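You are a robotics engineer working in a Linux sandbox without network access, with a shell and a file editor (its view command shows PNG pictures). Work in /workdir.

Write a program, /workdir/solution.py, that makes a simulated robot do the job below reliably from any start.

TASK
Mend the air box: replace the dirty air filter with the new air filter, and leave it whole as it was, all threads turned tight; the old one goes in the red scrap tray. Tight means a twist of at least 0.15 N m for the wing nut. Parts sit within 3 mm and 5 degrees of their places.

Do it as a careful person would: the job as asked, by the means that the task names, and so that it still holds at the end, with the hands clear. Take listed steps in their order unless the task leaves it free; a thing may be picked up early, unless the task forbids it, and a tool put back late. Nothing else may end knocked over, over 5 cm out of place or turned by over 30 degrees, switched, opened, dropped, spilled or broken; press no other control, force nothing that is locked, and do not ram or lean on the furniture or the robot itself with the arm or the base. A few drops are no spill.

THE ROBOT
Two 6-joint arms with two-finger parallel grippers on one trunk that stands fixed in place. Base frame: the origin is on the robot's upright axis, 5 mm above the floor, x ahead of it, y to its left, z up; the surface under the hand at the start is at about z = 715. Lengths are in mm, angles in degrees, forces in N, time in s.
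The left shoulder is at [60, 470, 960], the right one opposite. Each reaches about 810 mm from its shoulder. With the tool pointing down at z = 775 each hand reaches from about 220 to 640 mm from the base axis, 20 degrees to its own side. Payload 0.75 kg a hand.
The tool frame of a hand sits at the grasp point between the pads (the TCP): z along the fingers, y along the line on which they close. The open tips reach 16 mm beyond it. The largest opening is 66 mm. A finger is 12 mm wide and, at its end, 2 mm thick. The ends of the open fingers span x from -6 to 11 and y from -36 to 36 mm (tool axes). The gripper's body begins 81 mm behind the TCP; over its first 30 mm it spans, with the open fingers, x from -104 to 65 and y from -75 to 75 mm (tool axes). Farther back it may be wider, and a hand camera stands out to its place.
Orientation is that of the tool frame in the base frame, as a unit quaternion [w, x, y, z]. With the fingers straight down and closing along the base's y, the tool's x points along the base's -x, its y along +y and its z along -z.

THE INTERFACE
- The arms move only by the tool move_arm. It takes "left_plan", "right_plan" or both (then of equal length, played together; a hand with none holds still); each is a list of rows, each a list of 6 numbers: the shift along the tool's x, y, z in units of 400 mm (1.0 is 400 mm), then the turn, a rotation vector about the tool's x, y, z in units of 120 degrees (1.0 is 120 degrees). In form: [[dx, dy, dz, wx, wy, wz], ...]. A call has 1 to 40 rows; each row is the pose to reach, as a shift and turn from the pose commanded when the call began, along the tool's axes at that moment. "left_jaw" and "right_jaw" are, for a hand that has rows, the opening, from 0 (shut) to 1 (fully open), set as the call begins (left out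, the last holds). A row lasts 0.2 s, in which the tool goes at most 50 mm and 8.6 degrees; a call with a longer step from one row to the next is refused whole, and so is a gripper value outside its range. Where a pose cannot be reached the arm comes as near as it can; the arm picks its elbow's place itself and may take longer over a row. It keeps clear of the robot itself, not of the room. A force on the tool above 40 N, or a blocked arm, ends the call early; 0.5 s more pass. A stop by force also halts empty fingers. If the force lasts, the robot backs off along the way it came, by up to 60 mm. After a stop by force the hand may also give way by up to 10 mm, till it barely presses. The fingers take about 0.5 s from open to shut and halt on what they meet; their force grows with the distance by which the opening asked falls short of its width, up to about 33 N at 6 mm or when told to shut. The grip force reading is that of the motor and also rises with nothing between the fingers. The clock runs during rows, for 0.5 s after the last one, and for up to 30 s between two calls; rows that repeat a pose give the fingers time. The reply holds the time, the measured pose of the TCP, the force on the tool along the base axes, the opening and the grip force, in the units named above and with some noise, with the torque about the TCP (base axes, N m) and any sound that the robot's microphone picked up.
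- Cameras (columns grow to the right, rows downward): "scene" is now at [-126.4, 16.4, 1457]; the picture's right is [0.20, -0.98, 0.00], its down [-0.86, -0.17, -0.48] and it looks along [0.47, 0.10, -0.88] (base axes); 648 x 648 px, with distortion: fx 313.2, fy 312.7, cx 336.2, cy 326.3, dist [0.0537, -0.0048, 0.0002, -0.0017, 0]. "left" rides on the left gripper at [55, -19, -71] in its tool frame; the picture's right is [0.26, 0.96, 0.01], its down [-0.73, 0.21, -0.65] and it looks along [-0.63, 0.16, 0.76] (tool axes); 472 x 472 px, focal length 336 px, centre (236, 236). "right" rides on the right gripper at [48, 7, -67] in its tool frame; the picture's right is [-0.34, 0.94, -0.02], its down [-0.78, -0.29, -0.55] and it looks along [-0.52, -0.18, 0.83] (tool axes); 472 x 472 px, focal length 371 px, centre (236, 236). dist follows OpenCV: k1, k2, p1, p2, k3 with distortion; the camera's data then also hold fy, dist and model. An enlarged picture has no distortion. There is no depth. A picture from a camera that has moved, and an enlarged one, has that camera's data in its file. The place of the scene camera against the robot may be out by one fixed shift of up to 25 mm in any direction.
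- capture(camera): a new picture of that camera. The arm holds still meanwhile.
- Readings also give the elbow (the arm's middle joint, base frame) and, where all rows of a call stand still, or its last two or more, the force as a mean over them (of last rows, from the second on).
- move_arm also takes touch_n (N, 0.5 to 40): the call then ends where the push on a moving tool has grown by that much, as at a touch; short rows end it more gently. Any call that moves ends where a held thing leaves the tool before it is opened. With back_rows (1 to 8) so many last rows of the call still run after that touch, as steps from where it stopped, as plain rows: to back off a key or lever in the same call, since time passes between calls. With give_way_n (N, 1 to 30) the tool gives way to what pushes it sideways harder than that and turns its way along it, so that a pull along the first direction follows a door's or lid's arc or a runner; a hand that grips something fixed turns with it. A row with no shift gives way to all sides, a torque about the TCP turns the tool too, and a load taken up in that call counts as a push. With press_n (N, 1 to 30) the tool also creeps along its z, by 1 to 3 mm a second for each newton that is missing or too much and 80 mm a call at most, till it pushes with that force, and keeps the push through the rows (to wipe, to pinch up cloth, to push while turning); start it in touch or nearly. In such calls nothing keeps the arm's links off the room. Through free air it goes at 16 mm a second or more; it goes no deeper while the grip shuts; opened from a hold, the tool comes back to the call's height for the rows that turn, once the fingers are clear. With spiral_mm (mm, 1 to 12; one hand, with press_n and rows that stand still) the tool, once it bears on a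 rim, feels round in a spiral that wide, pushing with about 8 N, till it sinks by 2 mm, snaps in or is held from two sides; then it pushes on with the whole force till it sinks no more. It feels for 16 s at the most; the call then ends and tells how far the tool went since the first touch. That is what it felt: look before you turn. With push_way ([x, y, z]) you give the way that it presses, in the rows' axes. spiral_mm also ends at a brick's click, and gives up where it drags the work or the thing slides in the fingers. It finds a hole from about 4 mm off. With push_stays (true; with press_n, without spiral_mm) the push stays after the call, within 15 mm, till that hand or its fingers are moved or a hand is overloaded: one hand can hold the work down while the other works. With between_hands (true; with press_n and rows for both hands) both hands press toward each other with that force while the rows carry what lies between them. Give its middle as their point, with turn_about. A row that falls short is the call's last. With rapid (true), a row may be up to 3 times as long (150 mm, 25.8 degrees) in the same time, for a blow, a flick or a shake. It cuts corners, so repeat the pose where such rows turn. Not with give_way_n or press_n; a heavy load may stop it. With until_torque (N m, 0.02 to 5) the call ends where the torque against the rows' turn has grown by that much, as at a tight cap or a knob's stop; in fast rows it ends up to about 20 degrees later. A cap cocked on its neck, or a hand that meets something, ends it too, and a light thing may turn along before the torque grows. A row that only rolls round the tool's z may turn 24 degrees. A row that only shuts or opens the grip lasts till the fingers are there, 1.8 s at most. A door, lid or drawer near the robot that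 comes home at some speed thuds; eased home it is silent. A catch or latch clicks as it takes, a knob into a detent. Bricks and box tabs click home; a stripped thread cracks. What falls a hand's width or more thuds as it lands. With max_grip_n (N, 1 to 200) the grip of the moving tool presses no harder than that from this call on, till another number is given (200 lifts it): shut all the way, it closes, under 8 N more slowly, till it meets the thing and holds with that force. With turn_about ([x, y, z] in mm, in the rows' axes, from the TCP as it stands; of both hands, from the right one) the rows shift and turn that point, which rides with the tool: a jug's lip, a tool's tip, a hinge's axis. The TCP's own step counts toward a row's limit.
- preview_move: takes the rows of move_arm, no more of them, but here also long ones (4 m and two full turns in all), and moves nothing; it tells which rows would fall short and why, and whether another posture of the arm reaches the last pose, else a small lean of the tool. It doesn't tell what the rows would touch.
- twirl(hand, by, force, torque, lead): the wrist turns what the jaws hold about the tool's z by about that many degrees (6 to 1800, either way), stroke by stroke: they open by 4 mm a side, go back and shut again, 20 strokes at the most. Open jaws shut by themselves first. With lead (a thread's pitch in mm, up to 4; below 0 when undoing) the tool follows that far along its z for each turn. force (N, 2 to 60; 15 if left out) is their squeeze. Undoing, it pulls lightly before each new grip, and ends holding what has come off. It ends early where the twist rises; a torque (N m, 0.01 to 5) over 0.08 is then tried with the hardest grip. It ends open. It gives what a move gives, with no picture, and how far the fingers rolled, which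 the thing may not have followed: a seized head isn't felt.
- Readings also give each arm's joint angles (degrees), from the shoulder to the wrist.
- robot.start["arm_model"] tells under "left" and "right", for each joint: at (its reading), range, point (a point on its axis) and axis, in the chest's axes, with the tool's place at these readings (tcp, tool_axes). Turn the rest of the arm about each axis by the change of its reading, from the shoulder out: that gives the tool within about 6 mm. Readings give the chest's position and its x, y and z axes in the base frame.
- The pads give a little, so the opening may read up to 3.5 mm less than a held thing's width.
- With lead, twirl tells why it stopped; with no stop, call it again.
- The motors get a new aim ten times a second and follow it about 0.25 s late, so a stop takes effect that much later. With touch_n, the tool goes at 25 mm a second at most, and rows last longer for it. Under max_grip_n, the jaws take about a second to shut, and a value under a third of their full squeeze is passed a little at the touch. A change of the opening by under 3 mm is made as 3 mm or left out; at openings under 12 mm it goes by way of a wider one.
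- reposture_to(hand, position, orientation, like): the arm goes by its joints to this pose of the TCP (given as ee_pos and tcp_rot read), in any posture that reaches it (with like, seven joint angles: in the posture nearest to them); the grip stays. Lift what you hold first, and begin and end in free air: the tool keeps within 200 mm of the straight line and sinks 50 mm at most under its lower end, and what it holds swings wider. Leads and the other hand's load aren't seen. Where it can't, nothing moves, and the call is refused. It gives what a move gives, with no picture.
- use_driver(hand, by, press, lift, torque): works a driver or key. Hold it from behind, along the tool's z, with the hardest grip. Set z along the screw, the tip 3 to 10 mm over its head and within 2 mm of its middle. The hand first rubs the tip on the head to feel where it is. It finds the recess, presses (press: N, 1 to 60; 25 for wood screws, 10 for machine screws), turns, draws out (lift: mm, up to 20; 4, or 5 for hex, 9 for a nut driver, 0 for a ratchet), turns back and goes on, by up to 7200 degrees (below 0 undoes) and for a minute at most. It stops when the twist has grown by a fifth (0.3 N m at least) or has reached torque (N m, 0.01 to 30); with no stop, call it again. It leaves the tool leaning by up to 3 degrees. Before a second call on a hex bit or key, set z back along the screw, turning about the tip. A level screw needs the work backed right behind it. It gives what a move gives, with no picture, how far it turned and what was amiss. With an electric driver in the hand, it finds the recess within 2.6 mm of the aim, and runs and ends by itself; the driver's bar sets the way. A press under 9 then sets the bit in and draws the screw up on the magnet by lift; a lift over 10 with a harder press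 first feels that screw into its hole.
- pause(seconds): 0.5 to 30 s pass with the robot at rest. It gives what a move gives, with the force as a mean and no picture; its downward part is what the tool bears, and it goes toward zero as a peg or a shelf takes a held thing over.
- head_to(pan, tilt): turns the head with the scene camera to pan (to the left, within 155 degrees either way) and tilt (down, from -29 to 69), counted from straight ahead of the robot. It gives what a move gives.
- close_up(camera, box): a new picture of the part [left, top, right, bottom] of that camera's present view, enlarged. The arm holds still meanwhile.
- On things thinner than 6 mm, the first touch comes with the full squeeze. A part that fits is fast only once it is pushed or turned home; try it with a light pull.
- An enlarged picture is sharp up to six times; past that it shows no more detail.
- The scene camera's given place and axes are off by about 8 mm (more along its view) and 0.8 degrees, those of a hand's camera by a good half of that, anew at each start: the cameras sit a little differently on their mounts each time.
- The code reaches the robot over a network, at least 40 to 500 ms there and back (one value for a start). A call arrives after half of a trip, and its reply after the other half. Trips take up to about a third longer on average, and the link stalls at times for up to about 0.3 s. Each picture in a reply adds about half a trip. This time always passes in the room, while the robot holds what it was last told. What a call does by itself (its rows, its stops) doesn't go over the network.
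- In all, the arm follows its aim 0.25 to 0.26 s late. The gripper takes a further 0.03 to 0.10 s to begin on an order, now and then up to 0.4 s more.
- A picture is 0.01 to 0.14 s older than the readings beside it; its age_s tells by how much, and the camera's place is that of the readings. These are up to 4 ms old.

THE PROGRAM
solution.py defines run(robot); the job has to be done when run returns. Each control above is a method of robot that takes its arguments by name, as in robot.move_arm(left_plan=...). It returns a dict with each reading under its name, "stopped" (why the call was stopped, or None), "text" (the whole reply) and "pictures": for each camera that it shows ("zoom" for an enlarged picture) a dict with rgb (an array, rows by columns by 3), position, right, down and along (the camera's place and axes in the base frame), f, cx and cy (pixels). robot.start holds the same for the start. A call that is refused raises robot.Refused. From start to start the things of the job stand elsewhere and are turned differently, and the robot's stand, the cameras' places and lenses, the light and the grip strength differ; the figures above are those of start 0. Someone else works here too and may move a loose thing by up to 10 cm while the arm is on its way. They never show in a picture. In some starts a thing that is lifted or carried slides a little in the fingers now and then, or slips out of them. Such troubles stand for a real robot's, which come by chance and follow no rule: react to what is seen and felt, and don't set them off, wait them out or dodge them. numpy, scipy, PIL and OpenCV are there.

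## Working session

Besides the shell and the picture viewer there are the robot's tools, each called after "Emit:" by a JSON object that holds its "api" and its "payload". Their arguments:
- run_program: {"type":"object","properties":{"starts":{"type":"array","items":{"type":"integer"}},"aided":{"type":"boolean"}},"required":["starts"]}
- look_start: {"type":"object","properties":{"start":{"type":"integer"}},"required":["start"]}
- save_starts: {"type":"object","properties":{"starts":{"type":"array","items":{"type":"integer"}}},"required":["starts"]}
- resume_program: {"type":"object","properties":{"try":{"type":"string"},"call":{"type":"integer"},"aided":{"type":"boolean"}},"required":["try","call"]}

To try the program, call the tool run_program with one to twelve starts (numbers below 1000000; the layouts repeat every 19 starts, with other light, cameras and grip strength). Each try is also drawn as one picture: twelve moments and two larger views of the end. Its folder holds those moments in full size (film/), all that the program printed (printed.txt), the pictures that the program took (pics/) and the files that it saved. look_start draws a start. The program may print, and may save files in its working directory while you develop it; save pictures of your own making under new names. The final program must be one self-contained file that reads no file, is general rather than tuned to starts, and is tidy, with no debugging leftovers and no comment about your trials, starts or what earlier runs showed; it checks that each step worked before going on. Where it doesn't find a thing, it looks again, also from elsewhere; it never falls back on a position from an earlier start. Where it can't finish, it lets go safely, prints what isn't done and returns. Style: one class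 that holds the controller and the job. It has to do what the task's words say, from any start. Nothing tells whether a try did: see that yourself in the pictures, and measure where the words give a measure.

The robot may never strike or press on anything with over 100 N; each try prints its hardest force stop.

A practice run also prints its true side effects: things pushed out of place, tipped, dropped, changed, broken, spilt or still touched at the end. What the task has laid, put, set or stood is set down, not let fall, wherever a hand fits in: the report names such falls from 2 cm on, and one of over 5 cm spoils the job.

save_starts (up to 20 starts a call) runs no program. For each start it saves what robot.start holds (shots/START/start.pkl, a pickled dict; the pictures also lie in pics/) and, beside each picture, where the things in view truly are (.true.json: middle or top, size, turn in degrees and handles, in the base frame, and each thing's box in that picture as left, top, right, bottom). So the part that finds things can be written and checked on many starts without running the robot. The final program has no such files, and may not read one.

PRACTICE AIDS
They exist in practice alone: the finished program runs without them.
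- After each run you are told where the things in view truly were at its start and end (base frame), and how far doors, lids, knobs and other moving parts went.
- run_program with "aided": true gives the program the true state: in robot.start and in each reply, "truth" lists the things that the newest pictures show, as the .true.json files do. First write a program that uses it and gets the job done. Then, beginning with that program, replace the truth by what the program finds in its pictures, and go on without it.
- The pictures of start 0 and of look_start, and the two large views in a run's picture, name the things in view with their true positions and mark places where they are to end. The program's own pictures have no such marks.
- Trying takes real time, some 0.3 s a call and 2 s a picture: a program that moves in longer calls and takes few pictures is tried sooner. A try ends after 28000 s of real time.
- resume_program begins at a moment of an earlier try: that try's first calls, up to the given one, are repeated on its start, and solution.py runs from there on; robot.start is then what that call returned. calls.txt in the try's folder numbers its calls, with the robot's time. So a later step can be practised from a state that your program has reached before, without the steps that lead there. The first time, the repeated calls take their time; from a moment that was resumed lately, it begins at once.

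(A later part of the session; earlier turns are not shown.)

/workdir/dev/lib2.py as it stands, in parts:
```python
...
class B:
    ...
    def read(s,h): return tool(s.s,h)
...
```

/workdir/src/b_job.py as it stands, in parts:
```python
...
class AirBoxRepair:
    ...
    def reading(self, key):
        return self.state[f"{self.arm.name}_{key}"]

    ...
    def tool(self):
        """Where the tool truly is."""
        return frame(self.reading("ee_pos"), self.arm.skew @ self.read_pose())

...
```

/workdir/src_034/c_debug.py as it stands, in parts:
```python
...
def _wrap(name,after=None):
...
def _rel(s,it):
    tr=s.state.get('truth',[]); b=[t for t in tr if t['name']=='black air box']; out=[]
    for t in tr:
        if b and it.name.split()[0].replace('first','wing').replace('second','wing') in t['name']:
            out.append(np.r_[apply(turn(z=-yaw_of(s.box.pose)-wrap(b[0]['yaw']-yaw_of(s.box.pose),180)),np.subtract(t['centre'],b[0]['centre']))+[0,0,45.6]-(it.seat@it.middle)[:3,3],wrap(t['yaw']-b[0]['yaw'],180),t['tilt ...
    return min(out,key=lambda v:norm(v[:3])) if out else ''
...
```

```bash
cd /workdir && sed -n 480,850p src/b_job.py
```

```text
            self.overview = self.overlook()
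            missing = [item.name for item in (self.box, self.new, self.tray) if not spotted(item)]
            if not missing:
                break
        else:
            raise RuntimeError(f"cannot find the {' and the '.join(missing)}")
        self.chart_table()
        seen = self.box.pose
        self.note(self.box, shift(z=max(ROUGH_TABLE - seen[2, 3], 0)) @ seen)  # too high is safe, too low is not
        for arm in sorted(self.arms, key=lambda each: -norm(each.shoulder - seen[:3, 3])):
            self.calibrate(arm, yaw_of(seen))
        self.stow()
        found = self.box.pose
        self.spot(self.box, self.close_up(self.overview, seen, 200), [seen], 30, 6)
        if apart(self.box.pose, seen) > 10:
            raise InterruptedError("the air box has been moved")
        change = shift(*(found - seen)[:3, 3])
        self.overview = moved(self.overview, change)
        for item in (self.box, self.new, self.tray):
            self.note(item, change @ item.pose)
        hide(self.overview.whole, DECK, inv(change))
        self.chart_table()
        return True

    def calibrate(self, arm, box_yaw):
        """Place the hand's camera by the fingertips in its picture, and level and align the hand by the box."""
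        self.use(arm)
        bearing, pics = stance(arm, self.box.pose @ DOWN)[1], []
        for roll in (70, 0, -70):
            view = shift(*self.box.pose[:3, 3]) @ turn(z=bearing + roll) @ shift(z=175) @ DOWN @ shift(x=50)
            self.travel(self.reachable(view, self.box.pose[:3, 3]))
            pics.append(self.hand_picture(mask=False))
        expected = inv(pics[-1].pose) @ self.tool()
        seen, quality = match([moved(pic, inv(pic.pose)) for pic in pics], fingers(self.reading("opening")),
                              [shift(z=depth) @ expected for depth in range(-18, 19, 2)], 15, 1,
                              [5, 5, 5, 0.005, 0.005, 1.5], 8)
        if quality > FAIR_FIT:
            arm.mount = inv(seen) @ expected @ arm.mount
        self.view_box(span=50, spin=12)
        change = np.r_[0, 0, 0, 0, 0, wrap(box_yaw - yaw_of(self.box.pose))]
        arm.skew = nudged(arm.skew, change)
        self.note(self.box, nudged(self.box.pose, change, self.tool()[:3, 3]))

    def seek(self, item):
        """The pose of a part that was let go, dropped or moved: sought where it was last, and ever further around."""
        model = self.model_of(item)
        size, step = (80, 2.5) if item.model is NUT else (130, 6)
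        floor = shift(*(item.pose @ item.middle)[:2, 3], self.box.pose[2, 3]) @ turn(z=yaw_of(item.pose))
        twins = [other.pose for other in self.parts if other.model is item.model and other.where]

        def examine(place, *searching):
            """The best pose at a place. The views may disagree a little, so each also judges it alone."""
            pics = [self.screen(self.close_up(view, place, size), item, place) for view in self.views]
            pose, quality = match(pics, model, *searching, 8)
            alone = [fit([pic], model, pose, [2] * 6, (12, 8, 5, 3))[1] for pic in pics]
            return pose, max(quality, np.median(alone) - 0.12)

        def lying(attitudes):
            return [pose for attitude in attitudes for pose in turned(floor, 84, 12) @ resting(item.model, attitude)]

        near = [shift(z=-drop) @ pose for drop in (0, 4, 8) for pose in turned(item.pose, 84 * (item.model is NUT), 12)]
        best = examine(item.pose, near, 12, 2, [5] * 6)
        for span, rises in ((130, [0]), (75, range(0, 81, 10 if item.model is NUT else 16)), (330, [0])):
            if best[1] > 0.65:
                break
            pics = [self.close_up(view, floor, span + size - 40) for view in self.views]
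            guesses = [floor] if item.model is NUT else lying(item.leanings if len(rises) > 1 else item.rests)
            guesses = [shift(z=rise) @ guess for rise in rises for guess in guesses]
            for place in search(pics, LUMP if item.model is NUT else model, guesses, span, step):
                if best[1] <= 0.65 and all(apart(place, twin) > 20 for twin in twins):
                    ways = [shift(*((place - pose) @ item.middle)[:3, 3]) @ pose
                            for pose in lying(item.rests + item.leanings)]
                    found = examine(place, [place] + ways, 3 * step, 0.6 * step, [5, 5, 5, 8, 8, 8])
                    best = max(best, found, key=lambda result: result[1])
        if best[1] < GOOD_FIT:
            raise RuntimeError(f"cannot find the {item.name}")
        return best[0]

    def find(self, item):
        """Find a thing with the arms aside, and note where it rests."""
        item.where = None
        if item.seat is None:
            self.stow()
            if not any(self.spot(item, self.close_up(view, item.pose, span + 100), turned(item.pose, 80, 10), span, 6)
                       for span in (130, 300) for view in (self.overview, *self.views)):
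                raise RuntimeError(f"cannot find the {item.name}")
            item.where = "table"
            return
        self.step_back()
        item.pose, item.where = self.seek(item), "astray"
        error, in_tray = inv(self.box.pose @ item.seat) @ item.pose, inv(self.tray.pose) @ item.pose @ item.middle
        if item.model is NUT:
            seated = norm(error[:2, 3]) < 3 and error[2, 3] < 2.5 and tilt_of(error) < 15
        else:
            seated = norm(error[:3, 3]) < 3.3 and max(tilt_of(error), abs(wrap(yaw_of(error), 180))) < 3.3
        if seated:
            item.where = "box"
        elif (abs(in_tray[:3, 3]) < [75, 55, 43]).all():
            item.where = "tray"

    # ------------------------------------------------------------ planning

    def chart_table(self):
        """Chart the bare table: the smooth area that the things stand on, and what the box hides or shades of it."""
        pic = self.overview
        pixels = project(pic, np.dstack([GRID, np.full(GRID.shape[:2], self.box.pose[2, 3])]))

        def behind(item, margin=50):
            shapes = [silhouette(pic, part[0]) for part in placed(self.model_of(item), item.pose)]
            hidden = sample(np.float32(np.any(shapes, axis=0)), pixels) > 0.5
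            return grown(hidden, 20) + grown(footprint(apply(item.pose, item.room)), margin) > 0

        shades = np.dstack([sample(pic.planes[cue], pixels) for cue in (LIGHT, RED, BLUE)])
        shades = cv2.GaussianBlur(shades, (0, 0), 0.8)
        smooth = cv2.morphologyEx(shades, cv2.MORPH_GRADIENT, np.ones((3, 3))).max(2) < 0.13
        smooth &= GRID[..., 0] > DECK_EDGE + 70  # the deck hides what is nearer
        standing = (self.box, self.tray, self.new)
        between = smooth & footprint(np.vstack([apply(item.pose, item.room) for item in standing]))
        between &= ~np.any([behind(item, 0) for item in standing], axis=0)
        smooth &= (shades - np.median(shades[between], axis=0) < [0.33, 0.2, 0.2]).all(2)
        labels = cv2.connectedComponents(np.uint8(smooth), connectivity=4)[1]
        bare = np.isin(labels, np.flatnonzero(np.bincount(labels[between & smooth]) > 25))
        box_room, filter_room = (apply(item.pose, item.room)[:, :2] for item in (self.box, self.new))
        hull = footprint(np.vstack([GRID[bare], box_room, filter_room]))
        self.table = bare | hull & (behind(self.box) | (grown(footprint(filter_room), 25) > 0))
        unknown = ~(self.table | behind(self.tray) | behind(self.new)) & (np.cumsum(bare, 1) > 0)
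        self.tall = grown(grown(~unknown, 30) == 0, 30) > 0

    def heights(self, planning=False):
        """A chart of how high things reach; for planning, with large strange things and the cover once parked."""
        table_z = self.box.pose[2, 3]
        chart = np.where(self.table, table_z, table_z + 45)
        chart[GRID[..., 0] <= DECK_EDGE] = DECK_TOP
        if planning:
            chart[self.tall] = table_z + 180
        for item in self.things:
            poses = [item.pose] * (item.where not in (None, "hand"))
            for pose in poses + [item.spot] * (planning and item is self.cover and item.spot is not None):
                for points, _, _ in placed(self.model_of(item), pose):
                    chart = np.maximum(chart, footprint(points) * points[:, 2].max())
        return np.float32(chart)

    def grasps(self, grips):
        """Each arm with each tool pose that puts the pads on one of these grips."""
        tools = [grip @ turn(z=flip) @ DOWN @ shift(x=-PAD_CENTRE) for grip in grips for flip in (0, 180)]
        return list(itertools.product(self.arms, tools))

    @staticmethod
    def strain(arm, tools, heights, most_lean, most_excess):
        """What each tool pose costs in stretch, roll, lean and nearness to other things."""
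        axes = arm.skew[:3, :3].T @ tools[:, :3, :3]
        wrists = tools[:, :3, 3] - TOOL_LENGTH * axes[:, :, 2] - arm.shoulder
        excess = np.maximum(norm(wrists + [0, 0, 20], axis=1) - EASY_REACH,
                            norm(wrists, axis=1) + 3 - full_reach(wrists))
        rolls = abs(wrap(np.degrees(np.arctan2(axes[:, 1, 0] + axes[:, 0, 1], axes[:, 0, 0] - axes[:, 1, 1])
                                    - np.arctan2(-wrists[:, 1], -wrists[:, 0]))))
        straight = (axes[:, :, 2] * wrists).sum(1) / norm(wrists, axis=1) > 0.65
        points = HAND[6:] @ tools[:, :3, :3].transpose(0, 2, 1) + tools[:, None, :3, 3]
        crowding = np.clip(sample(heights, cells(points)) + 10 - points[..., 2], 0, 25).sum(1)
        leans = np.degrees(np.arccos(np.clip(-tools[:, 2, 2], -1, 1)))
        too_far = excess > most_excess * (norm(tools[:, :3, 3] - arm.shoulder, axis=1) < LEANING_REACH)
        barred = (too_far | (excess < -380) | (rolls > ROLL_LIMIT - 10) | straight
                  | (leans > most_lean) | (leans > 24) & (crowding > 15))
        return (0.5 * np.maximum(excess + 50, 0) + 10 * np.maximum(excess, 0) + 0.05 * rolls + 3 * crowding
                + leans * (3 + leans / 12) + IMPOSSIBLE * barred)

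    def free_spots(self, item, near, arms):
        """Poses on the bare table with room for a thing and about within these arms' reach, and their costs."""
        free = self.table.copy()
        for other in self.things:
            lying = other.where in ("table", "astray")
            reserved = other.spot is not None and not (other.model is item.model is FILTER)
            for pose in ([other.pose] * lying + [other.spot] * reserved) * (other is not item):
                free &= ~footprint(apply(pose, other.room))
        clearance = cv2.distanceTransform(np.uint8(free), cv2.DIST_L2, 3) * CELL
        places = GRID[::2, ::2]
        distance = np.max([norm(places - arm.shoulder[:2], axis=2) for arm in arms], axis=0)
        found = [] if item.spot is None else [(150, *item.spot[:2, 3], yaw_of(item.spot))]
        for yaw in range(0, 180, 15):
            rim = np.int32(np.round(apply(turn(z=yaw), item.room)[:, :2] / CELL) + 24)
            shape = cv2.fillConvexPoly(np.zeros((49, 49), np.uint8), cv2.convexHull(rim), 1)
            margin = cv2.erode(clearance, shape)[::2, ::2]
            cost = (0.2 * norm(places - near[:2, 3], axis=2) + 2 * np.maximum(30 - margin, 0)
                    + 0.3 * np.maximum(distance - 540, 0))
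            usable = (margin > 0) & (distance < EASY_REACH + 3.5 * (item.lean - 8))
            found += [(price, *place, yaw) for price, place in zip(cost[usable], places[usable])]
        found = sorted(found)[:1500]
        poses = [shift(x, y, self.box.pose[2, 3]) @ turn(z=yaw + flip) for _, x, y, yaw in found for flip in (0, 180)]
        return np.reshape(poses, (-1, 4, 4)), np.repeat([entry[0] for entry in found], 2)

    def route(self, item, where):
        """The arm, grasp and goal that take a thing to a place, or to the table for another grasp to go on from.

        Returns these and the kind of place of that goal.
        """
        heights = grown(self.heights(planning=True), 15)

        def costs(options, poses, most_lean=62, most_excess=0):
            return np.array([self.strain(arm, np.array(poses) @ grasp, heights, most_lean, most_excess)
                             for arm, grasp in options])

        source = self.tool() @ self.hold if item is self.held else item.pose
        toppled = bool(tilt_of(source) > 48)
        if item is self.held:
            starts, taking = [(self.arm, inv(self.hold))], np.zeros((1, 1))
        else:
            starts = self.grasps(item.grips + item.side_grips * toppled)
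            taking = costs(starts, [source], 50, 0 if item.where == "box" else 110)
            taking += [[2 * DETOUR * sum(np.allclose(grasp, other) for other in item.failed)] for _, grasp in starts]

        def cheapest(kind, poses, extra, *limits):
            swings = np.degrees(np.arccos(np.clip(np.array(poses)[:, :3, 0] @ source[:3, 0], -1, 1)))
            total = taking + costs(starts, poses, *limits) + 0.1 * swings + extra
            if not total.size or total.min() >= cost:
                return plan, cost
            start, goal = np.unravel_index(total.argmin(), total.shape)
            return (*starts[start], poses[goal], kind), total.min()

        plan, cost, near, arms = None, IMPOSSIBLE, source, [starts[taking.argmin()][0]]
        onward, giving = self.grasps(item.grips), 0
        if where != "table":
            goals, extra = self.goals(item, where)
            limits = (35, 110) if where == "tray" else (item.lean, 5 * (item is self.held))
            toward = (self.overview.pose - goals[0])[:2, 3]
            facing = np.array([toward / norm(toward) @ (np.array(goals) @ grasp)[:, :2, :2] for _, grasp in starts])
            hiding = 40 - 40 * abs(facing).min(2) - 8 * facing[..., 0]  # what the hand hides from the scene camera
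            plan, cost = cheapest(where, goals, extra + hiding, *limits)
            giving = costs(onward, goals, *limits).min(1, keepdims=True) + DETOUR
            near, arms = goals[0], arms + [onward[giving.argmin()][0]]
        if not plan and toppled:
            spots, extra = map(np.concatenate, zip(*(self.free_spots(item, source, [arm]) for arm in self.arms)))
            tipped, lying = (np.vstack([spots @ resting(item.model, turn(tilt)) for tilt in tilts])
                             for tilts in ((30, -30), (90, -90)))
            plan, cost = cheapest("astray", tipped, np.tile(extra, 2))
            if not plan and item.side_grips and len(spots):
                steep = self.grasps([grip for grip in item.side_grips if item.model is FILTER or tilt_of(grip) < 65])
                righting = costs(steep, tipped).min(1, keepdims=True) + costs(steep, lying, 50)
                plan, cost = cheapest("astray", lying, np.tile(extra, 2) + righting.min(0))
        elif cost > DETOUR and not toppled:
            spots, extra = self.free_spots(item, near, arms)
            plan, cost = cheapest("table", spots, extra + (giving + costs(onward, spots)).min(0))
        if not plan:
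            raise RuntimeError(f"there is no way to take the {item.name} to the {where}")
        return plan

    def goals(self, item, where):
        """The poses that a thing may end at in the box or in the tray, and their costs."""
        if where == "box":
            period = 15 if item.model is NUT else 180 if item.model is FILTER else 360
            return [self.box.pose @ item.seat @ turn(z=yaw) for yaw in range(0, 360, period)], 0
        inside = [(x, y, yaw, resting(item.model, rest)) for x in (-15, 0, 15) for y in (-15, 0, 15)
                  for yaw in range(0, 360, 15) for rest in item.rests
                  if abs(y) + 23 * abs(np.sin(np.radians(yaw))) < 24]
        return ([self.tray.pose @ shift(x, y, 4) @ turn(z=yaw) @ rest for x, y, yaw, rest in inside],
                [abs(x) + 2 * abs(y) + 50 * abs(np.sin(np.radians(yaw))) for x, y, yaw, _ in inside])

    def reserve_spots(self):
        """Set table room aside for all that has to be put down; tells whether the job can be done so."""
        for part in self.parts:
            part.spot = None
        try:
            for part, where in zip(self.parts, ("tray", "box", "table", "table", "table")):
                goal, kind = self.route(part, where)[2:]
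                part.spot = goal if kind == "table" else None
        except RuntimeError:
            return False
        return True

    def working_place(self):
        """The nearest place for the box at which the hands can do the job."""
        home = self.box.pose
        blocked = ~self.table & ~footprint(apply(home, self.box.room))
        for move in sorted(itertools.product(range(-150, 151, 10), repeat=2), key=norm):
            pose, margin = shift(*move) @ home, 12 if any(move) else 6
            if max(min(stretch(arm, pose @ nut.seat) for arm in self.arms) for nut in self.nuts) > EASY_REACH - margin:
                continue
            swept = footprint(np.vstack([apply(each, self.box.room) for each in (home, pose)]))
            if (swept & blocked).any():
                continue
            self.note(self.box, pose)
            workable = self.reserve_spots()
            self.note(self.box, home)
            if workable:
                return pose
        raise RuntimeError("the box cannot be brought within reach")

    # ------------------------------------------------------------ handling

    def close_in(self, item, grasp, gap=66):
        """Bring the open fingers round a thing, looking at it on the way."""
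        planned = item.pose
        if self.reading("opening") < 63:
            self.jaws(66)
        view = self.reachable(planned @ grasp @ shift(20, 0, -75), planned[:3, 3])
        self.travel(view)
        self.settle(view, 8, 20)
        self.expect(item, 30, 12)
        if apart(item.pose, planned) > 35 or norm(turn_of(item.pose @ inv(planned))) > 20:
            raise InterruptedError(f"the {item.name} lies otherwise than planned for")
        if gap < 66:
            self.jaws(gap)
        self.settle(item.pose @ grasp @ shift(z=-36), 3)
        self.expect(item)
        goal = self.reachable(item.pose @ grasp)
        if apart(goal @ shift(z=-27), self.tool()) > 22:
            raise InterruptedError(f"the {item.name} has moved")
        self.settle(goal @ shift(z=-27), 2)
        for depth in (18, 9, 0):
            height = self.lower(goal @ shift(z=-depth))
            if height > (5 if depth else 6):
                item.failed.append(grasp)
                raise InterruptedError(f"the fingers met something at the {item.name}")
        self.settle(shift(z=height * (height > 2.5)) @ goal)

    def holds(self, width):
        return abs(self.reading("opening") - width) < max(4, width / 6)

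    def grip(self, width):
        self.jaws(0)
        return self.holds(width)

    def take(self, item):
        """Note that a thing is in the fingers, which have drawn it to their middle."""
        self.held, self.hold, item.where, item.failed = item, inv(self.tool()) @ item.pose, "hand", []
        middle = (self.hold @ item.middle)[:3, 3]
        across = self.hold[:3, abs(self.hold[1, :3]).argmax()]
        squaring = np.degrees(np.arcsin(np.cross(across, [0, np.sign(across[1]), 0])))
        self.hold = nudged(self.hold, np.r_[0, -middle[1], 0, squaring], middle)

    def release(self):
        item, self.held = self.held, None
        item.pose, item.where = self.tool() @ self.hold, "table"
        self.ease()
        self.let_go()

    def let_go(self):
        self.jaws(min(self.reading("opening") + 20, 66))

    def withdraw(self):
        self.move(self.tool() @ shift(z=-35), 8)

    def pick(self, item, grasp):
        width = item.widths[abs(grasp[:3, 1]).argmax()]
        self.close_in(item, grasp, width + 20 if item.model is NUT else 66)
        if not self.grip(width):
            item.where = None
            item.failed.append(grasp)
            raise InterruptedError(f"the fingers missed the {item.name}")
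        self.take(item)
        self.move(shift(z=18) @ self.tool(), 4)

    def set_down(self, item, goal, kind):
        """Carry the held thing to a place on the table or in the tray and stand it there."""
        middle = (goal @ item.middle)[:3, 3]
        self.travel(shift(z=20) @ self.reachable(goal @ inv(self.hold), middle), 20)
        self.sight_hold()
        if kind == "tray":
            self.check_tray()
        target = self.reachable(goal @ inv(self.hold), middle)
        target = shift(z=lowest(item.model, goal) - lowest(item.model, target @ self.hold)) @ target
        self.settle(shift(z=min(45 if kind == "tray" else 25, (self.tool() - target)[2, 3])) @ target, 3)
        if self.lower(target, 16) > (23 if kind == "tray" else 11):
            self.table, item.spot = self.table & ~footprint(corners(item.model, goal)), None
            self.tray.where = None if kind == "tray" else "table"
            self.withdraw()
            raise InterruptedError(f"something lies where the {item.name} was to go")
        self.release()
        self.withdraw()
        item.spot = None
        if kind == "table":
            item.pose = level(item.pose)
```

```bash
cd /workdir && sed -n 850,1300p src/b_job.py
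```

```text
            item.pose = level(item.pose)
            self.expect(item, 12, 0, 0.3)
        else:
            self.find(item)

    def check_tray(self):
        """Make sure that the tray has stayed where it was."""
        for view in self.views:
            pic = self.close_up(view, self.tray.pose, 150)
            hide(pic, fingers(66) + PALM + placed(self.held.model, self.hold), self.tool())
            pose, quality = match([pic], TRAY, [self.tray.pose], 30, 3, [8, 8, 0.05, 0.1, 0.1, 4])
            if quality > GOOD_FIT and apart(pose, self.tray.pose) < 22:
                return
        self.lose(self.tray)

    def insert(self, item, seat):
        """Line the held part up with its seat and lower it; where it catches, lift it and feel around."""
        def tool_at(offset, height):
            tool = inv(self.link) @ shift(*offset, height) @ self.box.pose @ seat @ inv(self.hold)
            if tilt_of(tool @ DOWN) > item.lean + 4 or norm(turn_of(self.reachable(tool) @ inv(tool))) > 3 + height / 4:
                raise InterruptedError(f"the {item.name} sits askew in the fingers")
            return tool

        def line_up(offset, height, tolerance):
            for _ in range(4):
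                self.settle(tool_at(offset, height), 0.8 * tolerance, 5)
                if not self.observe():
                    return
                if abs((self.tool() - tool_at(offset, height)) @ self.hold @ foot)[:2].max() < tolerance:
                    return

        def seated():
            before = self.hold
            self.sight_hold()
            seen = self.observe()
            if not seen:
                self.hold = min(before, self.hold, key=lambda hold: hold[2, 3])
            error = inv(self.box.pose @ seat) @ self.link @ self.tool() @ self.hold
            aside = seen and norm(error[:2, 3]) > 3
            return max(error[2, 3], (error @ foot)[2].max() - 2) < item.catch / 2 and not aside

        foot = np.c_[item.model[0][0][:28], np.ones(28)].T
        self.link = np.eye(4)
        self.travel(tool_at((0, 0), item.catch + 22), 20)
        height = (self.tool() - tool_at((0, 0), 0))[2, 3]
        self.sight_hold()
        line_up((0, 0), height, 4)
        if self.lower(tool_at((0, 0), item.catch + 8)) > 5:
            self.box.where = None
            raise InterruptedError(f"the {item.name} met something over its seat")
        for offset in PROBES:
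            line_up(offset, item.catch + 3, 0.8)
            self.lower(tool_at(offset, 0), 1)
            if self.start_thread() if item.model is NUT else seated():
                return
            height = (self.link @ self.tool() @ self.hold - self.box.pose @ seat)[2, 3]
            self.move(shift(z=max(item.catch + 5 - height, 4)) @ self.tool(), 3)
        raise InterruptedError(f"the {item.name} does not go into its seat")

    def transfer(self, item, where):
        """Take a thing one leg toward a place; tells whether it is there."""
        if item.where == where:
            return True
        if where != "table":
            self.step_back()
        arm, grasp, goal, kind = self.route(item, where)
        self.use(arm)
        anchor = self.tray if kind == "tray" else self.box
        relative = inv(anchor.pose) @ goal
        if not self.held and kind == "tray":
            self.travel(self.reachable(shift(z=130) @ goal @ grasp @ shift(x=45), goal[:3, 3]))
            self.expect(self.tray, 30, 12)
            self.tray.pose = level(shift(z=(self.box.pose - self.tray.pose)[2, 3]) @ self.tray.pose)
        if item.model is NUT and item.where == "box":
            self.unscrew(item)
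            goal = self.route(item, where)[2]
        elif not self.held:
            hid_box = item.where == "astray" and apart(item.pose, self.box.pose) < 100
            self.pick(item, grasp)
            if hid_box and kind == "box":
                return False
        if kind != "box":
            self.set_down(item, anchor.pose @ relative if kind == "tray" else goal, kind)
            return item.where == where
        self.insert(item, relative)
        self.release()
        if item.model is NUT:
            self.note(self.box, shift(*(item.pose - self.link @ item.pose)[:3, 3]) @ self.box.pose)
            item.where = "box"
        else:
            item.pose = self.link @ item.pose
            self.withdraw()
            self.find(item)
        return item.where == where

    def slide_box(self, way):
        """Slide the shut box over the table by its tube; way is a shift and a turn."""
        ends = self.box.pose, nudged(self.box.pose, way)
        self.use(min(self.arms, key=lambda arm: max(stretch(arm, pose) for pose in ends)))
        self.view_box()
        start = self.box.pose
        heading = np.degrees(np.arctan2(way[1], way[0])) - yaw_of(start)
        grasps = [shift(z=100) @ turn(z=heading + flip) @ DOWN @ shift(x=-PAD_CENTRE) for flip in (90, 270)]
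        self.close_in(self.box, min(grasps, key=lambda grasp: abs(self.roll(start @ grasp))))
        self.jaws(0)
        gripped = self.tool()
        target = nudged(level(gripped @ DOWN) @ DOWN, way, self.box.pose[:3, 3])
        with suppress(InterruptedError):  # friction alone can stop an outstretched arm
            self.move(target, 4)
            self.move(shift(*(target - self.tool())[:2, 3]) @ target, 4)
        way = slide_between(gripped, self.tool())
        self.note(self.box, nudged(self.box.pose, way))
        self.drawn += way
        self.ease()
        self.jaws(66)
        self.withdraw()
        self.view_box(span=25, spin=12)
        self.drawn += slide_between(start, self.box.pose) - way

    # ------------------------------------------------------------ the wing nuts

    def on_nut(self, nut, grasp, way):
        """Of the two upright tool poses for a grasp of a nut, the one that leaves the wrist most roll this way."""
        poses = [level(nut.pose) @ turn(z=flip) @ grasp for flip in (0, 180)]
        return min(poses, key=lambda pose: way * self.roll(pose) + 1000 * (abs(self.roll(pose)) > ROLL_LIMIT - 10))

    def sight_nut(self, nut, spin):
        """Look at a nut on its stud that should be between the open fingers."""
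        nut.pose = level(nut.pose)
        self.expect(nut, 5, spin, 0.3)
        if apart(nut.pose, self.tool()) > 11:
            raise InterruptedError("the air box has moved")

    def face_nut(self, nut, grasp, way):
        """With the fingers round a nut on its stud: open, wind the wrist back, look, and get ready to grip.

        Each grip drags the loose box a little toward the hand, so the hand stays on the side that it came from.
        """
        if self.reading("opening") < WING_SPAN + 11:
            self.jaws(WING_SPAN + 14)
        self.spin(self.roll(self.on_nut(nut, grasp, way)) - self.roll(self.tool()))
        self.sight_nut(nut, 90)
        creep = (nut.pose - self.box.pose @ nut.seat)[:2, 3]
        goal = shift(*np.clip(-0.3 * creep, -1, 1)) @ self.on_nut(nut, grasp, way)
        if abs(self.roll(goal) - self.roll(self.tool())) > 15:
            self.spin(self.roll(goal) - self.roll(self.tool()))
        self.settle(goal)

    def grip_wings(self, nut, way):
        self.face_nut(nut, WING_GRASP, way)
        return self.grip(WING_SPAN)

    def wrench(self, nut, way, strokes):
        """Inch a nut round by its body, the fingers' edges behind its wings; tells whether it got tight."""
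        self.face_nut(nut, nut.grips[0] @ turn(z=22 * way) @ DOWN @ shift(x=-PAD_CENTRE), way)
        if not self.grip(nut.widths[1]):
            return False
        self.ease()
        twists = [0, 0]
        for _ in range(strokes):
            angle = -way * (5 if max(twists[-2:]) < TIGHT / 2 else 2.5)
            step = shift(x=PAD_CENTRE) @ turn(z=angle) @ shift(x=-PAD_CENTRE)
            if self.play([[*step[:3, 3], 0, 0, angle]]) or abs(self.reading("opening") - nut.widths[1]) > 7:
                break
            twists.append(self.reading("ft_torque")[2])
            if np.mean(twists[-3:]) > TIGHT or twists[-1] > 1.35 * TIGHT:
                return True
        return False

    def roll_left(self, way):
        return min(180, ROLL_LIMIT - way * self.roll(self.tool()))

    def centre_camera(self, nut):
        """Refine the camera's place against the roll axis from two looks at a nut, half a turn apart."""
        places = []
        for roll in (90, -90):
            self.spin(roll - self.roll(self.tool()))
            self.sight_nut(nut, 0)
            places.append(apply(nut.pose, [0, 0, 9]))
        error = self.tool()[:3, :3].T @ (places[1] - places[0]) / 2
        self.arm.mount = shift(*np.clip(-error[:2], -2, 2)) @ self.arm.mount

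    def reach_nut(self, nut):
        """Come down round a nut that is on its stud."""
        self.use(min(self.arms, key=lambda arm: stretch(arm, nut.pose)))
        pic = self.view_box()
        self.sight(nut, 4, 90, 0.3, pic)
        grasp = min((self.on_nut(nut, WING_GRASP, way) for way in (1, -1)), key=lambda pose: abs(self.roll(pose)))
        self.travel(shift(z=30) @ grasp)
        self.settle(shift(z=30) @ grasp, 2)
        pic = self.expect(self.box, 6, 0)
        if not self.sight(nut, 6, 90, 0.3, pic):
            nut.where = None
            raise InterruptedError(f"the {nut.name} is not on its stud")
        self.jaws(WING_SPAN + 14)
        grasp = frame((nut.pose @ WING_GRASP)[:3, 3], grasp)
        self.settle(shift(z=18) @ grasp, 1.5)
        self.lower(grasp)
        self.settle(grasp)
        self.centre_camera(nut)

    def unscrew(self, nut):
        """Turn a nut off in half turns and lift it clear of its stud."""
        self.reach_nut(nut)
        if not nut.undone:
            self.wrench(nut, 1, 8)
        for _ in range(30):
            if not self.grip_wings(nut, 1):
                continue
            hold, angle = inv(self.tool()) @ nut.pose, self.roll_left(1)
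            self.ease()
            self.spin(angle)
            nut.pose = self.tool() @ hold
            if not self.holds(WING_SPAN):
                continue
            nut.undone += angle
            if nut.undone > 360 * THREAD + 90:
                low = self.tool()
                self.move(shift(z=8) @ low, 2)
                if (self.tool() - low)[2, 3] > 4:
                    nut.pose, nut.undone = self.tool() @ hold, 0
                    self.take(nut)
                    return
                self.move(low, 2)
        raise RuntimeError(f"the {nut.name} does not come off")

    def start_thread(self):
        """Turn the held nut back and on again, pressed on its stud; tells whether it then holds against a pull."""
        def twist(press, *angles):
            for angle in angles:
                turning = self.hold @ turn(z=middle + angle - self.roll(self.tool())) @ inv(self.hold)
                self.move(shift(z=-press) @ self.tool() @ turning, 2)

        middle = np.clip(self.roll(self.tool()), 45 - ROLL_LIMIT, ROLL_LIMIT - 45)
        twist(2, 35, 0, -35)
        low = self.tool()
        self.move(shift(z=6) @ low, 2)
        if self.reading("wrist_force")[2] < -LIGHT_PULL:
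            self.move(low, 2)
            return True
        twist(0, 45)
        self.sight_hold()
        return False

    def screw_on(self, nut):
        """Run a nut down that is on its stud between the open fingers, and tighten it."""
        rises = []
        for _ in range(36):
            if not self.grip_wings(nut, -1):
                continue
            rises.append((nut.pose - self.box.pose @ nut.seat)[2, 3] + THREAD)
            hold, angle = inv(self.tool()) @ nut.pose, self.roll_left(-1)
            if len(rises) < 3 or rises[-1] > rises[0] - 0.7:
                self.move(shift(z=-2) @ self.tool(), 2)
            else:
                self.ease()
            if len(rises) < 2 * THREAD - 2:
                stopped = self.spin(-angle, 15, until_torque=0.15)
            else:
                stopped = any(self.spin(-angle / 2, 3, until_torque=0.1) for _ in range(2))
            nut.pose = self.tool() @ hold
            if (stopped or not self.holds(WING_SPAN)) and self.wrench(nut, -1, 26):
                break
        else:
            nut.where = None
            raise InterruptedError(f"the {nut.name} does not get tight")
        self.jaws(WING_SPAN + 14)
        self.ease()
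        self.withdraw()
        self.sight(self.box, 15)

    def fasten(self, nut):
        """Take a nut one leg toward being tight on its stud; tells whether it is."""
        if nut.where == "box":
            self.reach_nut(nut)
        if not self.transfer(nut, "box"):
            return False
        self.screw_on(nut)
        self.find(nut)
        if nut.where == "box" and (nut.pose - self.box.pose @ nut.seat)[2, 3] > 2.5 - THREAD:
            self.transfer(nut, "table")  # it has jammed before its seat
        return nut.where == "box"

    # ------------------------------------------------------------ the whole job

    def back_off(self):
        """Take empty fingers away from whatever they were at."""
        if self.arm.out and not self.held:
            self.ease()
            self.let_go()
            self.withdraw()

    def persist(self, step, *arguments):
        """Repeat a step till it is done, starting over when a thing slips, is moved or catches."""
        troubled = False
        for _ in range(10):
            try:
                if troubled:
                    self.back_off()
                for item in self.things:
                    if item.where is None:
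                        self.find(item)
                if step(*arguments):
                    return
                troubled = False
            except InterruptedError as trouble:
                print(f"Starting over, as {trouble}.")
                troubled = True
        raise RuntimeError("it failed too often")

    def draw_near(self):
        """Slide the box to where the hands can do the job; tells whether it is there."""
        start, place = self.box.pose, self.working_place()
        if apart(place, start) > 1:
            self.slide_box(np.r_[(place - start)[:3, 3], 0, 0, 0])
        return apart(place, start) <= 1

    def push_back(self):
        """Slide the box back by as much as it was drawn near; tells whether that is done."""
        if max(norm(self.drawn[:2]), abs(self.drawn[5])) > 15:
            self.slide_box(-self.drawn)
            return False
        self.stow()
        return True

    def give_up(self):
        """Put down what is held and take the arm to its rest."""
        troubles = (InterruptedError, RuntimeError, ValueError, cv2.error, self.robot.Refused)
        with suppress(*troubles):
            if self.held:
                self.transfer(self.held, "table")
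        with suppress(*troubles):
            if self.held:
                self.lower(shift(z=(self.box.pose - self.tool() @ self.hold)[2, 3]) @ self.tool())
                self.release()
                self.withdraw()
        with suppress(*troubles):
            self.back_off()
            self.stow()

    def run(self):
        steps = [("find the things", self.survey),
                 ("bring the box within reach", self.draw_near),
                 *((f"take off the {part.name}", self.transfer, part, "table") for part in (*self.nuts, self.cover)),
                 ("put the dirty filter in the scrap tray", self.transfer, self.old, "tray"),
                 *((f"fit the {part.name}", self.transfer, part, "box") for part in (self.new, self.cover)),
                 *((f"tighten the {nut.name}", self.fasten, nut) for nut in self.nuts),
                 ("leave the box where it stood", self.push_back)]
        for index, (_, *step) in enumerate(steps):
            try:
                self.persist(*step)
            except (RuntimeError, ValueError, cv2.error, self.robot.Refused) as trouble:
                self.give_up()
                print(f"Stopped, as {trouble}. Not done: {'; '.join(step[0] for step in steps[index:])}.")
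                return
        print("The new filter is in, the box is shut and tight, and the dirty filter is in the scrap tray.")


def run(robot):
    AirBoxRepair(robot).run()
```

```bash
cd /workdir && cat src/c_debug.py; cat dev/st.py; awk 'length>120{print FILENAME": "FNR": "length}' src/a_vision.py src/b_job.py
```

```text
# ======================= DEBUG =======================
import pickle as _pk, traceback as _tb, time as _time, sys as _sys
np.set_printoptions(precision=1,suppress=True,linewidth=220)
_LOG=open('log.txt','w'); _J=[None]; _N=[0]; _C=[0]; _REC=[]; _P=[0]
def log(*a): print(f'[{_C[0]}]',*[('['+' '.join('%g'%(round(v,1)+0) for v in x)+']') if isinstance(x,np.ndarray) and x.ndim==1 else x for x in a],file=_LOG,flush=True)
def v6(T): return np.r_[T[:3,3],turn_of(T)]
def v4(T): return np.r_[T[:3,3],yaw_of(T),tilt_of(T)]
_picture=picture
def picture(data,*a):
    p=_picture(data,*a); p.rgb=data['rgb']; p.call=_C[0]; p.idx=_P[0]; _P[0]+=1; return p
_match=match
def match(pics,model,guesses,*a):
    t=_time.process_time(); T,q=_match(pics,model,guesses,*a); f=_sys._getframe(1)
    if f.f_code.co_name.startswith('<'): f=f.f_back
    it=f.f_locals.get('item') or _J[0].held
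    tag=f.f_code.co_name+'_'+(it.name.replace(' ','').replace('wing','')[:8] if it else '')
    _shot(pics,model,T,q,tag,guesses[0],_time.process_time()-t); return T,q
_fit=fit
def fit(pics,model,guess,*a):
    T,q=_fit(pics,model,guess,*a); f=_sys._getframe(1)
    if f.f_code.co_name.startswith('watch'): _shot(pics,model,T,q,'wfit_'+('stud' if len(model)==2 else 'nut' if model is NUT else 'box'),guess)
    return T,q
def _shot(pics,model,T,q,tag,g,t=0):
    ims=[]
    for pic in pics:
        im=(255*(pic.rgb[...,::-1]/255.)**.65).astype(np.uint8); im[pic.clear<.5,2]=70; k=708/len(im); im=cv2.resize(im,(708,708),interpolation=cv2.INTER_CUBIC)
        for u in (traced(pic,model,T)[1]+.5)*k-.5:
            if abs(u).max()<5000: cv2.circle(im,tuple(np.round(u*16).astype(int)),16,(0,255,0),-1,cv2.LINE_AA,4)
        ims.append(im)
    cv2.imwrite(f'{_N[0]:03d}_{tag}.jpg',np.hstack(ims)); log(f'  #{_N[0]} {tag} {"".join(p.camera[0] for p in pics)} q {q:.2f}',v4(T),'chg',np.r_[(T-g)[:3,3],turn_of(T@inv(g))],'%.0fs'%t if t>3 else '')
    _REC.append(dict(n=_N[0],tag=tag,T=T,g=g,q=q,model=model,tool=_J[0].tool(),opening=_J[0].reading('opening'),truth=_J[0].state.get('truth'),box=_J[0].box.pose,pics=[dict(call=pic.call,idx=pic.idx,cam=pic.pose,f=pic.focal,c=pic.centre,clear=np.packbits(pic.clear>.5)) for pic in pics])); _N[0]+=1
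def _strip(p):
    if p is None: return None
    w=SimpleNamespace(**{k:v for k,v in vars(p.whole).items() if k not in ('planes','colours','rgb','whole')}); w.clear=np.float16(w.clear); w.whole=w
    return moved(w,p.fix)
def _light(s):
    arms=[SimpleNamespace(**{**vars(a),'view':_strip(a.view)}) for a in s.arms]
    return dict(arms=arms,arm=arms[s.arm.name=='right'],overview=_strip(s.overview),views=[_strip(v) for v in s.views])
def _wrap(name,after=None):
    f=getattr(AirBoxRepair,name)
    def g(self,*a,**k):
        d=[getattr(x,'name',x) for x in a if not isinstance(x,np.ndarray) and not hasattr(x,'planes') and not callable(x)]
        if after is None: log(name,*d,self.arm.name,'t',self.state['time'])
        if name in ('persist','insert','set_down','screw_on','find') and after is None: _pk.dump({k:v for k,v in vars(self).items() if k not in ('robot','state')}|_light(self),open(f'state_{_C[0]}.pk','wb'))
        try: r=f(self,*a,**k)
        except Exception as e:
            if name in ('transfer','screw_on','slide_box','find','survey') and after is None: log('!!',name,repr(e),'\n      TRUTH',_tr(self,'filter','nut','cover','black air','scrap tray'))
            raise
        if after: 
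            t=after(self,r,*a)
            if t is not None: log('  '+name,*t)
        return r
    setattr(AirBoxRepair,name,g)
def _tr(s,*names): return [(t['name'],t['centre'],t['yaw'],t['tilt']) for t in s.state.get('truth',[]) if any(n in t['name'] for n in names)]
for _n in 'persist screw_on slide_box transfer find calibrate unscrew insert set_down check_seated close_in wrench fasten'.split():
    if hasattr(AirBoxRepair,_n): _wrap(_n)
_wrap('route',lambda s,r,*a:(a[0].name,r[0].name,'lean %.0f'%tilt_of(r[1]@DOWN),v4(r[2]),r[3]) if _sys._getframe(2).f_code.co_name!='reserve_spots' else None)
_wrap('working_place',lambda s,r:(v4(s.box.pose),v4(r),[None if p.spot is None else v4(p.spot)[[0,1,3]] for p in s.parts]))
_wrap('lower',lambda s,r,*a:('%.1f'%r,'xy',(s.tool()-a[0])[:2,3],s.reading('wrist_force')) if len(a)>1 or r>3 else None)
_wrap('grip',lambda s,r,*a:(s.reading('opening'),s.reading('finger_force'),s.tool()[:3,3]) if a[0]!=30 or not r else None)
_wrap('play',lambda s,r,*a:('W o',s.reading('opening'),'T',s.reading('ft_torque')[2],'F',s.reading('wrist_force'),apply(s.tool(),[4.5,0,0])) if _sys._getframe(2).f_code.co_name=='wrench' else None)
def print(*a,**k):
    import builtins
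    if k or a==('CRASH',): builtins.print(*a,**k)
    else: log('PRINT',*a)
_wrap('sight_hold',lambda s,r,*a:(r,v6(s.hold@s.held.grips[0]@DOWN)[:3],'tilt',lean_of(s.hold@DOWN)[:2]))
def _rel(s,it):
    tr=s.state.get('truth',[]); b=[t for t in tr if t['name']=='black air box']; out=[]
    for t in tr:
        if b and it.name.split()[0].replace('first','wing').replace('second','wing') in t['name']:
            out.append(np.r_[apply(turn(z=-yaw_of(s.box.pose)-wrap(b[0]['yaw']-yaw_of(s.box.pose),180)),np.subtract(t['centre'],b[0]['centre']))+[0,0,45.6]-(it.seat@it.middle)[:3,3],wrap(t['yaw']-b[0]['yaw'],180),t['tilt']])
    return min(out,key=lambda v:norm(v[:3])) if out else ''
_wrap('observe',lambda s,r,*a:(r,v4(inv(s.box.pose@s.held.seat)@s.link@s.tool()@s.hold),'true',_rel(s,s.held),'link',(s.link@s.tool()-s.tool())[:3,3]))
_wrap('find',lambda s,r,it:(it.where,) if it.seat is None else (it.where,v4(inv(s.box.pose@it.seat)@it.pose),'true',_rel(s,it)))
_wrap('centre_camera',lambda s,r,*a:(s.arm.mount[:3,3],turn_of(s.arm.skew)))
_wrap('calibrate',lambda s,r,*a:(s.arm.mount[:3,3],turn_of(s.arm.skew)))
_wrap('spin',lambda s,r,*a:('%.0f'%a[0],'q6',s.reading('joint angles')[6],'o',s.reading('opening'),'T',s.reading('ft_torque')[2],'F',s.reading('wrist_force'),s.tool()[:3,3]) if s.reading('opening')<36 else None)
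_wrap('settle',lambda s,r,*a:('poor',v6(inv(s.reachable(a[0]))@s.tool())) if norm((inv(s.reachable(a[0]))@s.tool())[:3,3]*[1,1,.6])>(a[1] if len(a)>1 else 1) else None)
_call=AirBoxRepair.call
def _c(self,control,**k):
    r=_call(self,control,**k); _C[0]+=1
    ex=[l for l in r['text'].split('\n') if l and not l.startswith(('time','left_','right_','chest','head pan','taken','stops so far')) and 'joints allow' not in l] if control=='move_arm' else []
    if ex or r['stopped']: log('  TEXT',r['stopped'],ex)
    return r
AirBoxRepair.call=_c
_TR=[]; _move=AirBoxRepair.move
def _m(self,goal,pace=30,learn=False):
    q0=self.joints(); b=self.arm.bias.copy()
    try: _move(self,goal,pace,learn)
    finally:
        q1=self.joints(); _TR.append(dict(c=_C[0],by=_sys._getframe(1).f_code.co_name,arm=self.arm.name,q0=q0,q1=q1,qt=backward(self.arm,within_reach(self.arm,self.as_read(goal)),q1),qa=backward(self.arm,self.arm.command,q1),bias=b,F=self.reading('wrist_force'),T=self.reading('ft_torque'),J=forward(self.arm,q1)[1],miss=(self.tool()-goal)[:3,3],held=self.held and self.held.name))
AirBoxRepair.move=_m
def _restore(job,folder,n,start):
    st=_pk.load(open(f'/workdir/runs/{folder}/state_{n}.pk','rb')); vars(job).update(st)
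    for x in job.filters: x.model=FILTER
    for x in job.nuts: x.model=NUT
    for p in [job.overview]+job.views+[a.view for a in job.arms]: p.clear=p.whole.clear=np.float32(p.whole.clear)
def run(robot):
    if 'arm_model' not in robot.start or 'scene' not in robot.start.get('pictures',{}):
        st=_pk.load(open('/workdir/shots/3/start.pkl','rb')); robot.start.setdefault('arm_model',st['arm_model']); robot.start['pictures']=st['pictures']
    job=_J[0]=AirBoxRepair(robot); t=_time.time()
    try: _main(job)
    except Exception: log(''.join(l for l in _tb.format_exc().splitlines(True) if not set(l.strip())<=set('~^') and ', in g' not in l and 'r=f(self' not in l)); print('CRASH')
    finally: _pk.dump(_REC,open('rec.pk','wb')); _pk.dump(_TR,open('trace.pk','wb')); log('END real %.0f cpu %.0f mem %.0f'%(_time.time()-t,_time.process_time(),__import__('resource').getrusage(0).ru_maxrss/1e3))
def _main(job): job.run()
import sys,glob,re
for d in sorted(glob.glob(f'/workdir/runs/{sys.argv[1]}_*'),key=lambda x:int(x.split('start')[-1])):
    L=open(d+'/log.txt').read().split('\n')
    print('==',d.split('/')[-1],L[-2][:60])
    oor=0;ins=[];tw=[];cur=None
    for i,l in enumerate(L):
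        if '] insert' in l: cur=[l.split()[2][:3],0]; ins.append(cur)
        if re.match(r'\[\d+\] (check_seated|screw_on|!!|transfer)',l): cur=None
        if cur and '  lower' in l: cur[1]+=1
        if '] wrench' in l and ' -1 ' in l:
            t=[]
            for m in L[i+1:]:
                if re.match(r'\[\d+\] \w',m): break
                x=re.search(r'play W .* T (\S+)',m)
                if x: t.append(float(x.group(1)))
            tw.append((len(t),t[-3:]))
        if '!!' in l or 'Error' in l: print('   ',l.replace('InterruptedError','')[:130])
        if 'out of reach' in l: oor+=1
        elif 'TEXT' in l and 'torque grew' not in l and 'left the tool' not in l and 'passed its limit' not in l: print('   ',l[:130])
    print('    ins',ins,'tw',tw,'oor',oor)
```

```bash
cd /workdir && python3 - <<'E'
p='src/c_debug.py'; s=open(p).read()
if 'ST ' not in s:
    s=s.replace("AirBoxRepair.move=_m\n","""AirBoxRepair.move=_m
_wrap('move',lambda s,r,*a:('ST',s.reading('wrist_force'),(s.tool()-a[0])[:3,3],'true',_rel(s,s.held)) if _sys._getframe(2).f_code.co_name=='start_thread' else None)
_wrap('start_thread',lambda s,r:(r,))
""")
    open(p,'w').write(s)
E
./mk.sh && python3 -m pyflakes --version 2>/dev/null; cat dev/off2.py; time python3 dev/off2.py 033 034 2>&1 | tail -40
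```

```text
import sys,glob,re
sys.path.insert(0,'/workdir/dev')
exec(open('/workdir/dev/off.py').read().split("if __name__")[0])
from multiprocessing import Pool
cv2.setNumThreads(1)
def one(run):
    import io,contextlib
    ns=sorted(int(f.split('_')[-1][:-3]) for f in glob.glob(f'/workdir/runs/{run}/state_*.pk'))
    s=load(run,ns[1]); o=io.StringIO()
    with contextlib.redirect_stdout(o):
        try:
            p=s.working_place(); print(run,'drag',(p-s.box.pose)[:2,3]); s.note(s.box,p)
            for it,w in ((s.old,'tray'),(s.new,'box')):
                for k in range(3):
                    a,g,goal,kind=s.route(it,w); s.arm=a
                    print('   ',it.name,a.name,kind,'lean %.0f %.0f'%tuple(tilt_of(s.reachable(x@g)@DOWN) for x in (it.pose,goal)),end=';')
                    if kind==w: break
                    it.pose,it.where=goal,'table'
        except Exception as e: print(run,repr(e))
    return o.getvalue()
if __name__=='__main__':
    runs={}
    for d in sorted(glob.glob('/workdir/runs/0[123]*_start*')):
        r=d.split('/')[-1]
        if r[:3] in sys.argv[1:]: runs[int(r.split('start')[1])]=r
    with Pool(4) as P:
        for t in P.imap(one,[runs[k] for k in sorted(runs)]): print(t.replace('\n',' '))
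033_start30 drag [0. 0.]     dirty filter right table lean 0 0;    dirty filter left tray lean 0 0;    new filter right box lean 0 0;
033_start49 drag [0. 0.]     dirty filter right table lean 0 0;    dirty filter left tray lean 0 0;    new filter right box lean 0 0;
033_start50 drag [-40. -10.]     dirty filter left tray lean 14 14;    new filter right box lean 0 0;
033_start51 drag [-50.  50.]     dirty filter left tray lean 0 0;    new filter right table lean 15 14;    new filter left box lean 0 0;
033_start53 drag [-60.   0.]     dirty filter left tray lean 7 7;    new filter right box lean 0 0;
033_start55 drag [0. 0.]     dirty filter left tray lean 0 0;    new filter right table lean 0 0;    new filter left box lean 0 0;
033_start57 drag [0. 0.]     dirty filter left tray lean 0 0;    new filter right box lean 0 0;
033_start58 drag [0. 0.]     dirty filter left tray lean 0 0;    new filter right box lean 0 0;
033_start59 drag [0. 0.]     dirty filter left tray lean 0 0;    new filter right box lean 0 0;
033_start60 drag [0. 0.]     dirty filter left tray lean 0 0;    new filter right table lean 0 0;    new filter left box lean 0 0;
033_start61 drag [-10.  10.]     dirty filter left tray lean 0 0;    new filter right box lean 14 14;
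034_start62 drag [-30. -20.]     dirty filter right table lean 0 0;    dirty filter left tray lean 0 0;    new filter right box lean 0 0;
033_start63 drag [0. 0.]     dirty filter left tray lean 0 0;    new filter right box lean 0 0;
034_start64 drag [-60. -80.]     dirty filter right table lean 14 14;    dirty filter left tray lean 14 17;    new filter right box lean 0 0;
034_start65 drag [0. 0.]     dirty filter left tray lean 0 0;    new filter right box lean 0 0;
034_start66 drag [0. 0.]     dirty filter left tray lean 0 0;    new filter right table lean 0 0;    new filter left box lean 0 0;
034_start67 drag [-10.  10.]     dirty filter left tray lean 0 0;    new filter right table lean 0 0;    new filter left box lean 0 0;
034_start68 drag [0. 0.]     dirty filter right table lean 0 0;    dirty filter left tray lean 0 0;    new filter right box lean 0 0;
034_start69 drag [-20. -40.]     dirty filter right table lean 7 7;    dirty filter left tray lean 0 0;    new filter right box lean 0 0;
034_start70 drag [-50.  50.]     dirty filter left tray lean 0 0;    new filter right table lean 16 14;    new filter left box lean 0 0;
034_start71 drag [0. 0.]     dirty filter left tray lean 0 0;    new filter right box lean 0 0;
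034_start72 drag [-60.   0.]     dirty filter left tray lean 7 7;    new filter right box lean 0 0;
034_start73 drag [-10.  10.]     dirty filter left tray lean 0 0;    new filter right table lean 18 7;    new filter left box lean 14 14;
034_start75 drag [-70.  40.]     dirty filter left tray lean 0 0;    new filter right table lean 0 0;    new filter left box lean 0 0;
real	0m15.785s
user	0m24.098s
sys	0m2.885s
```

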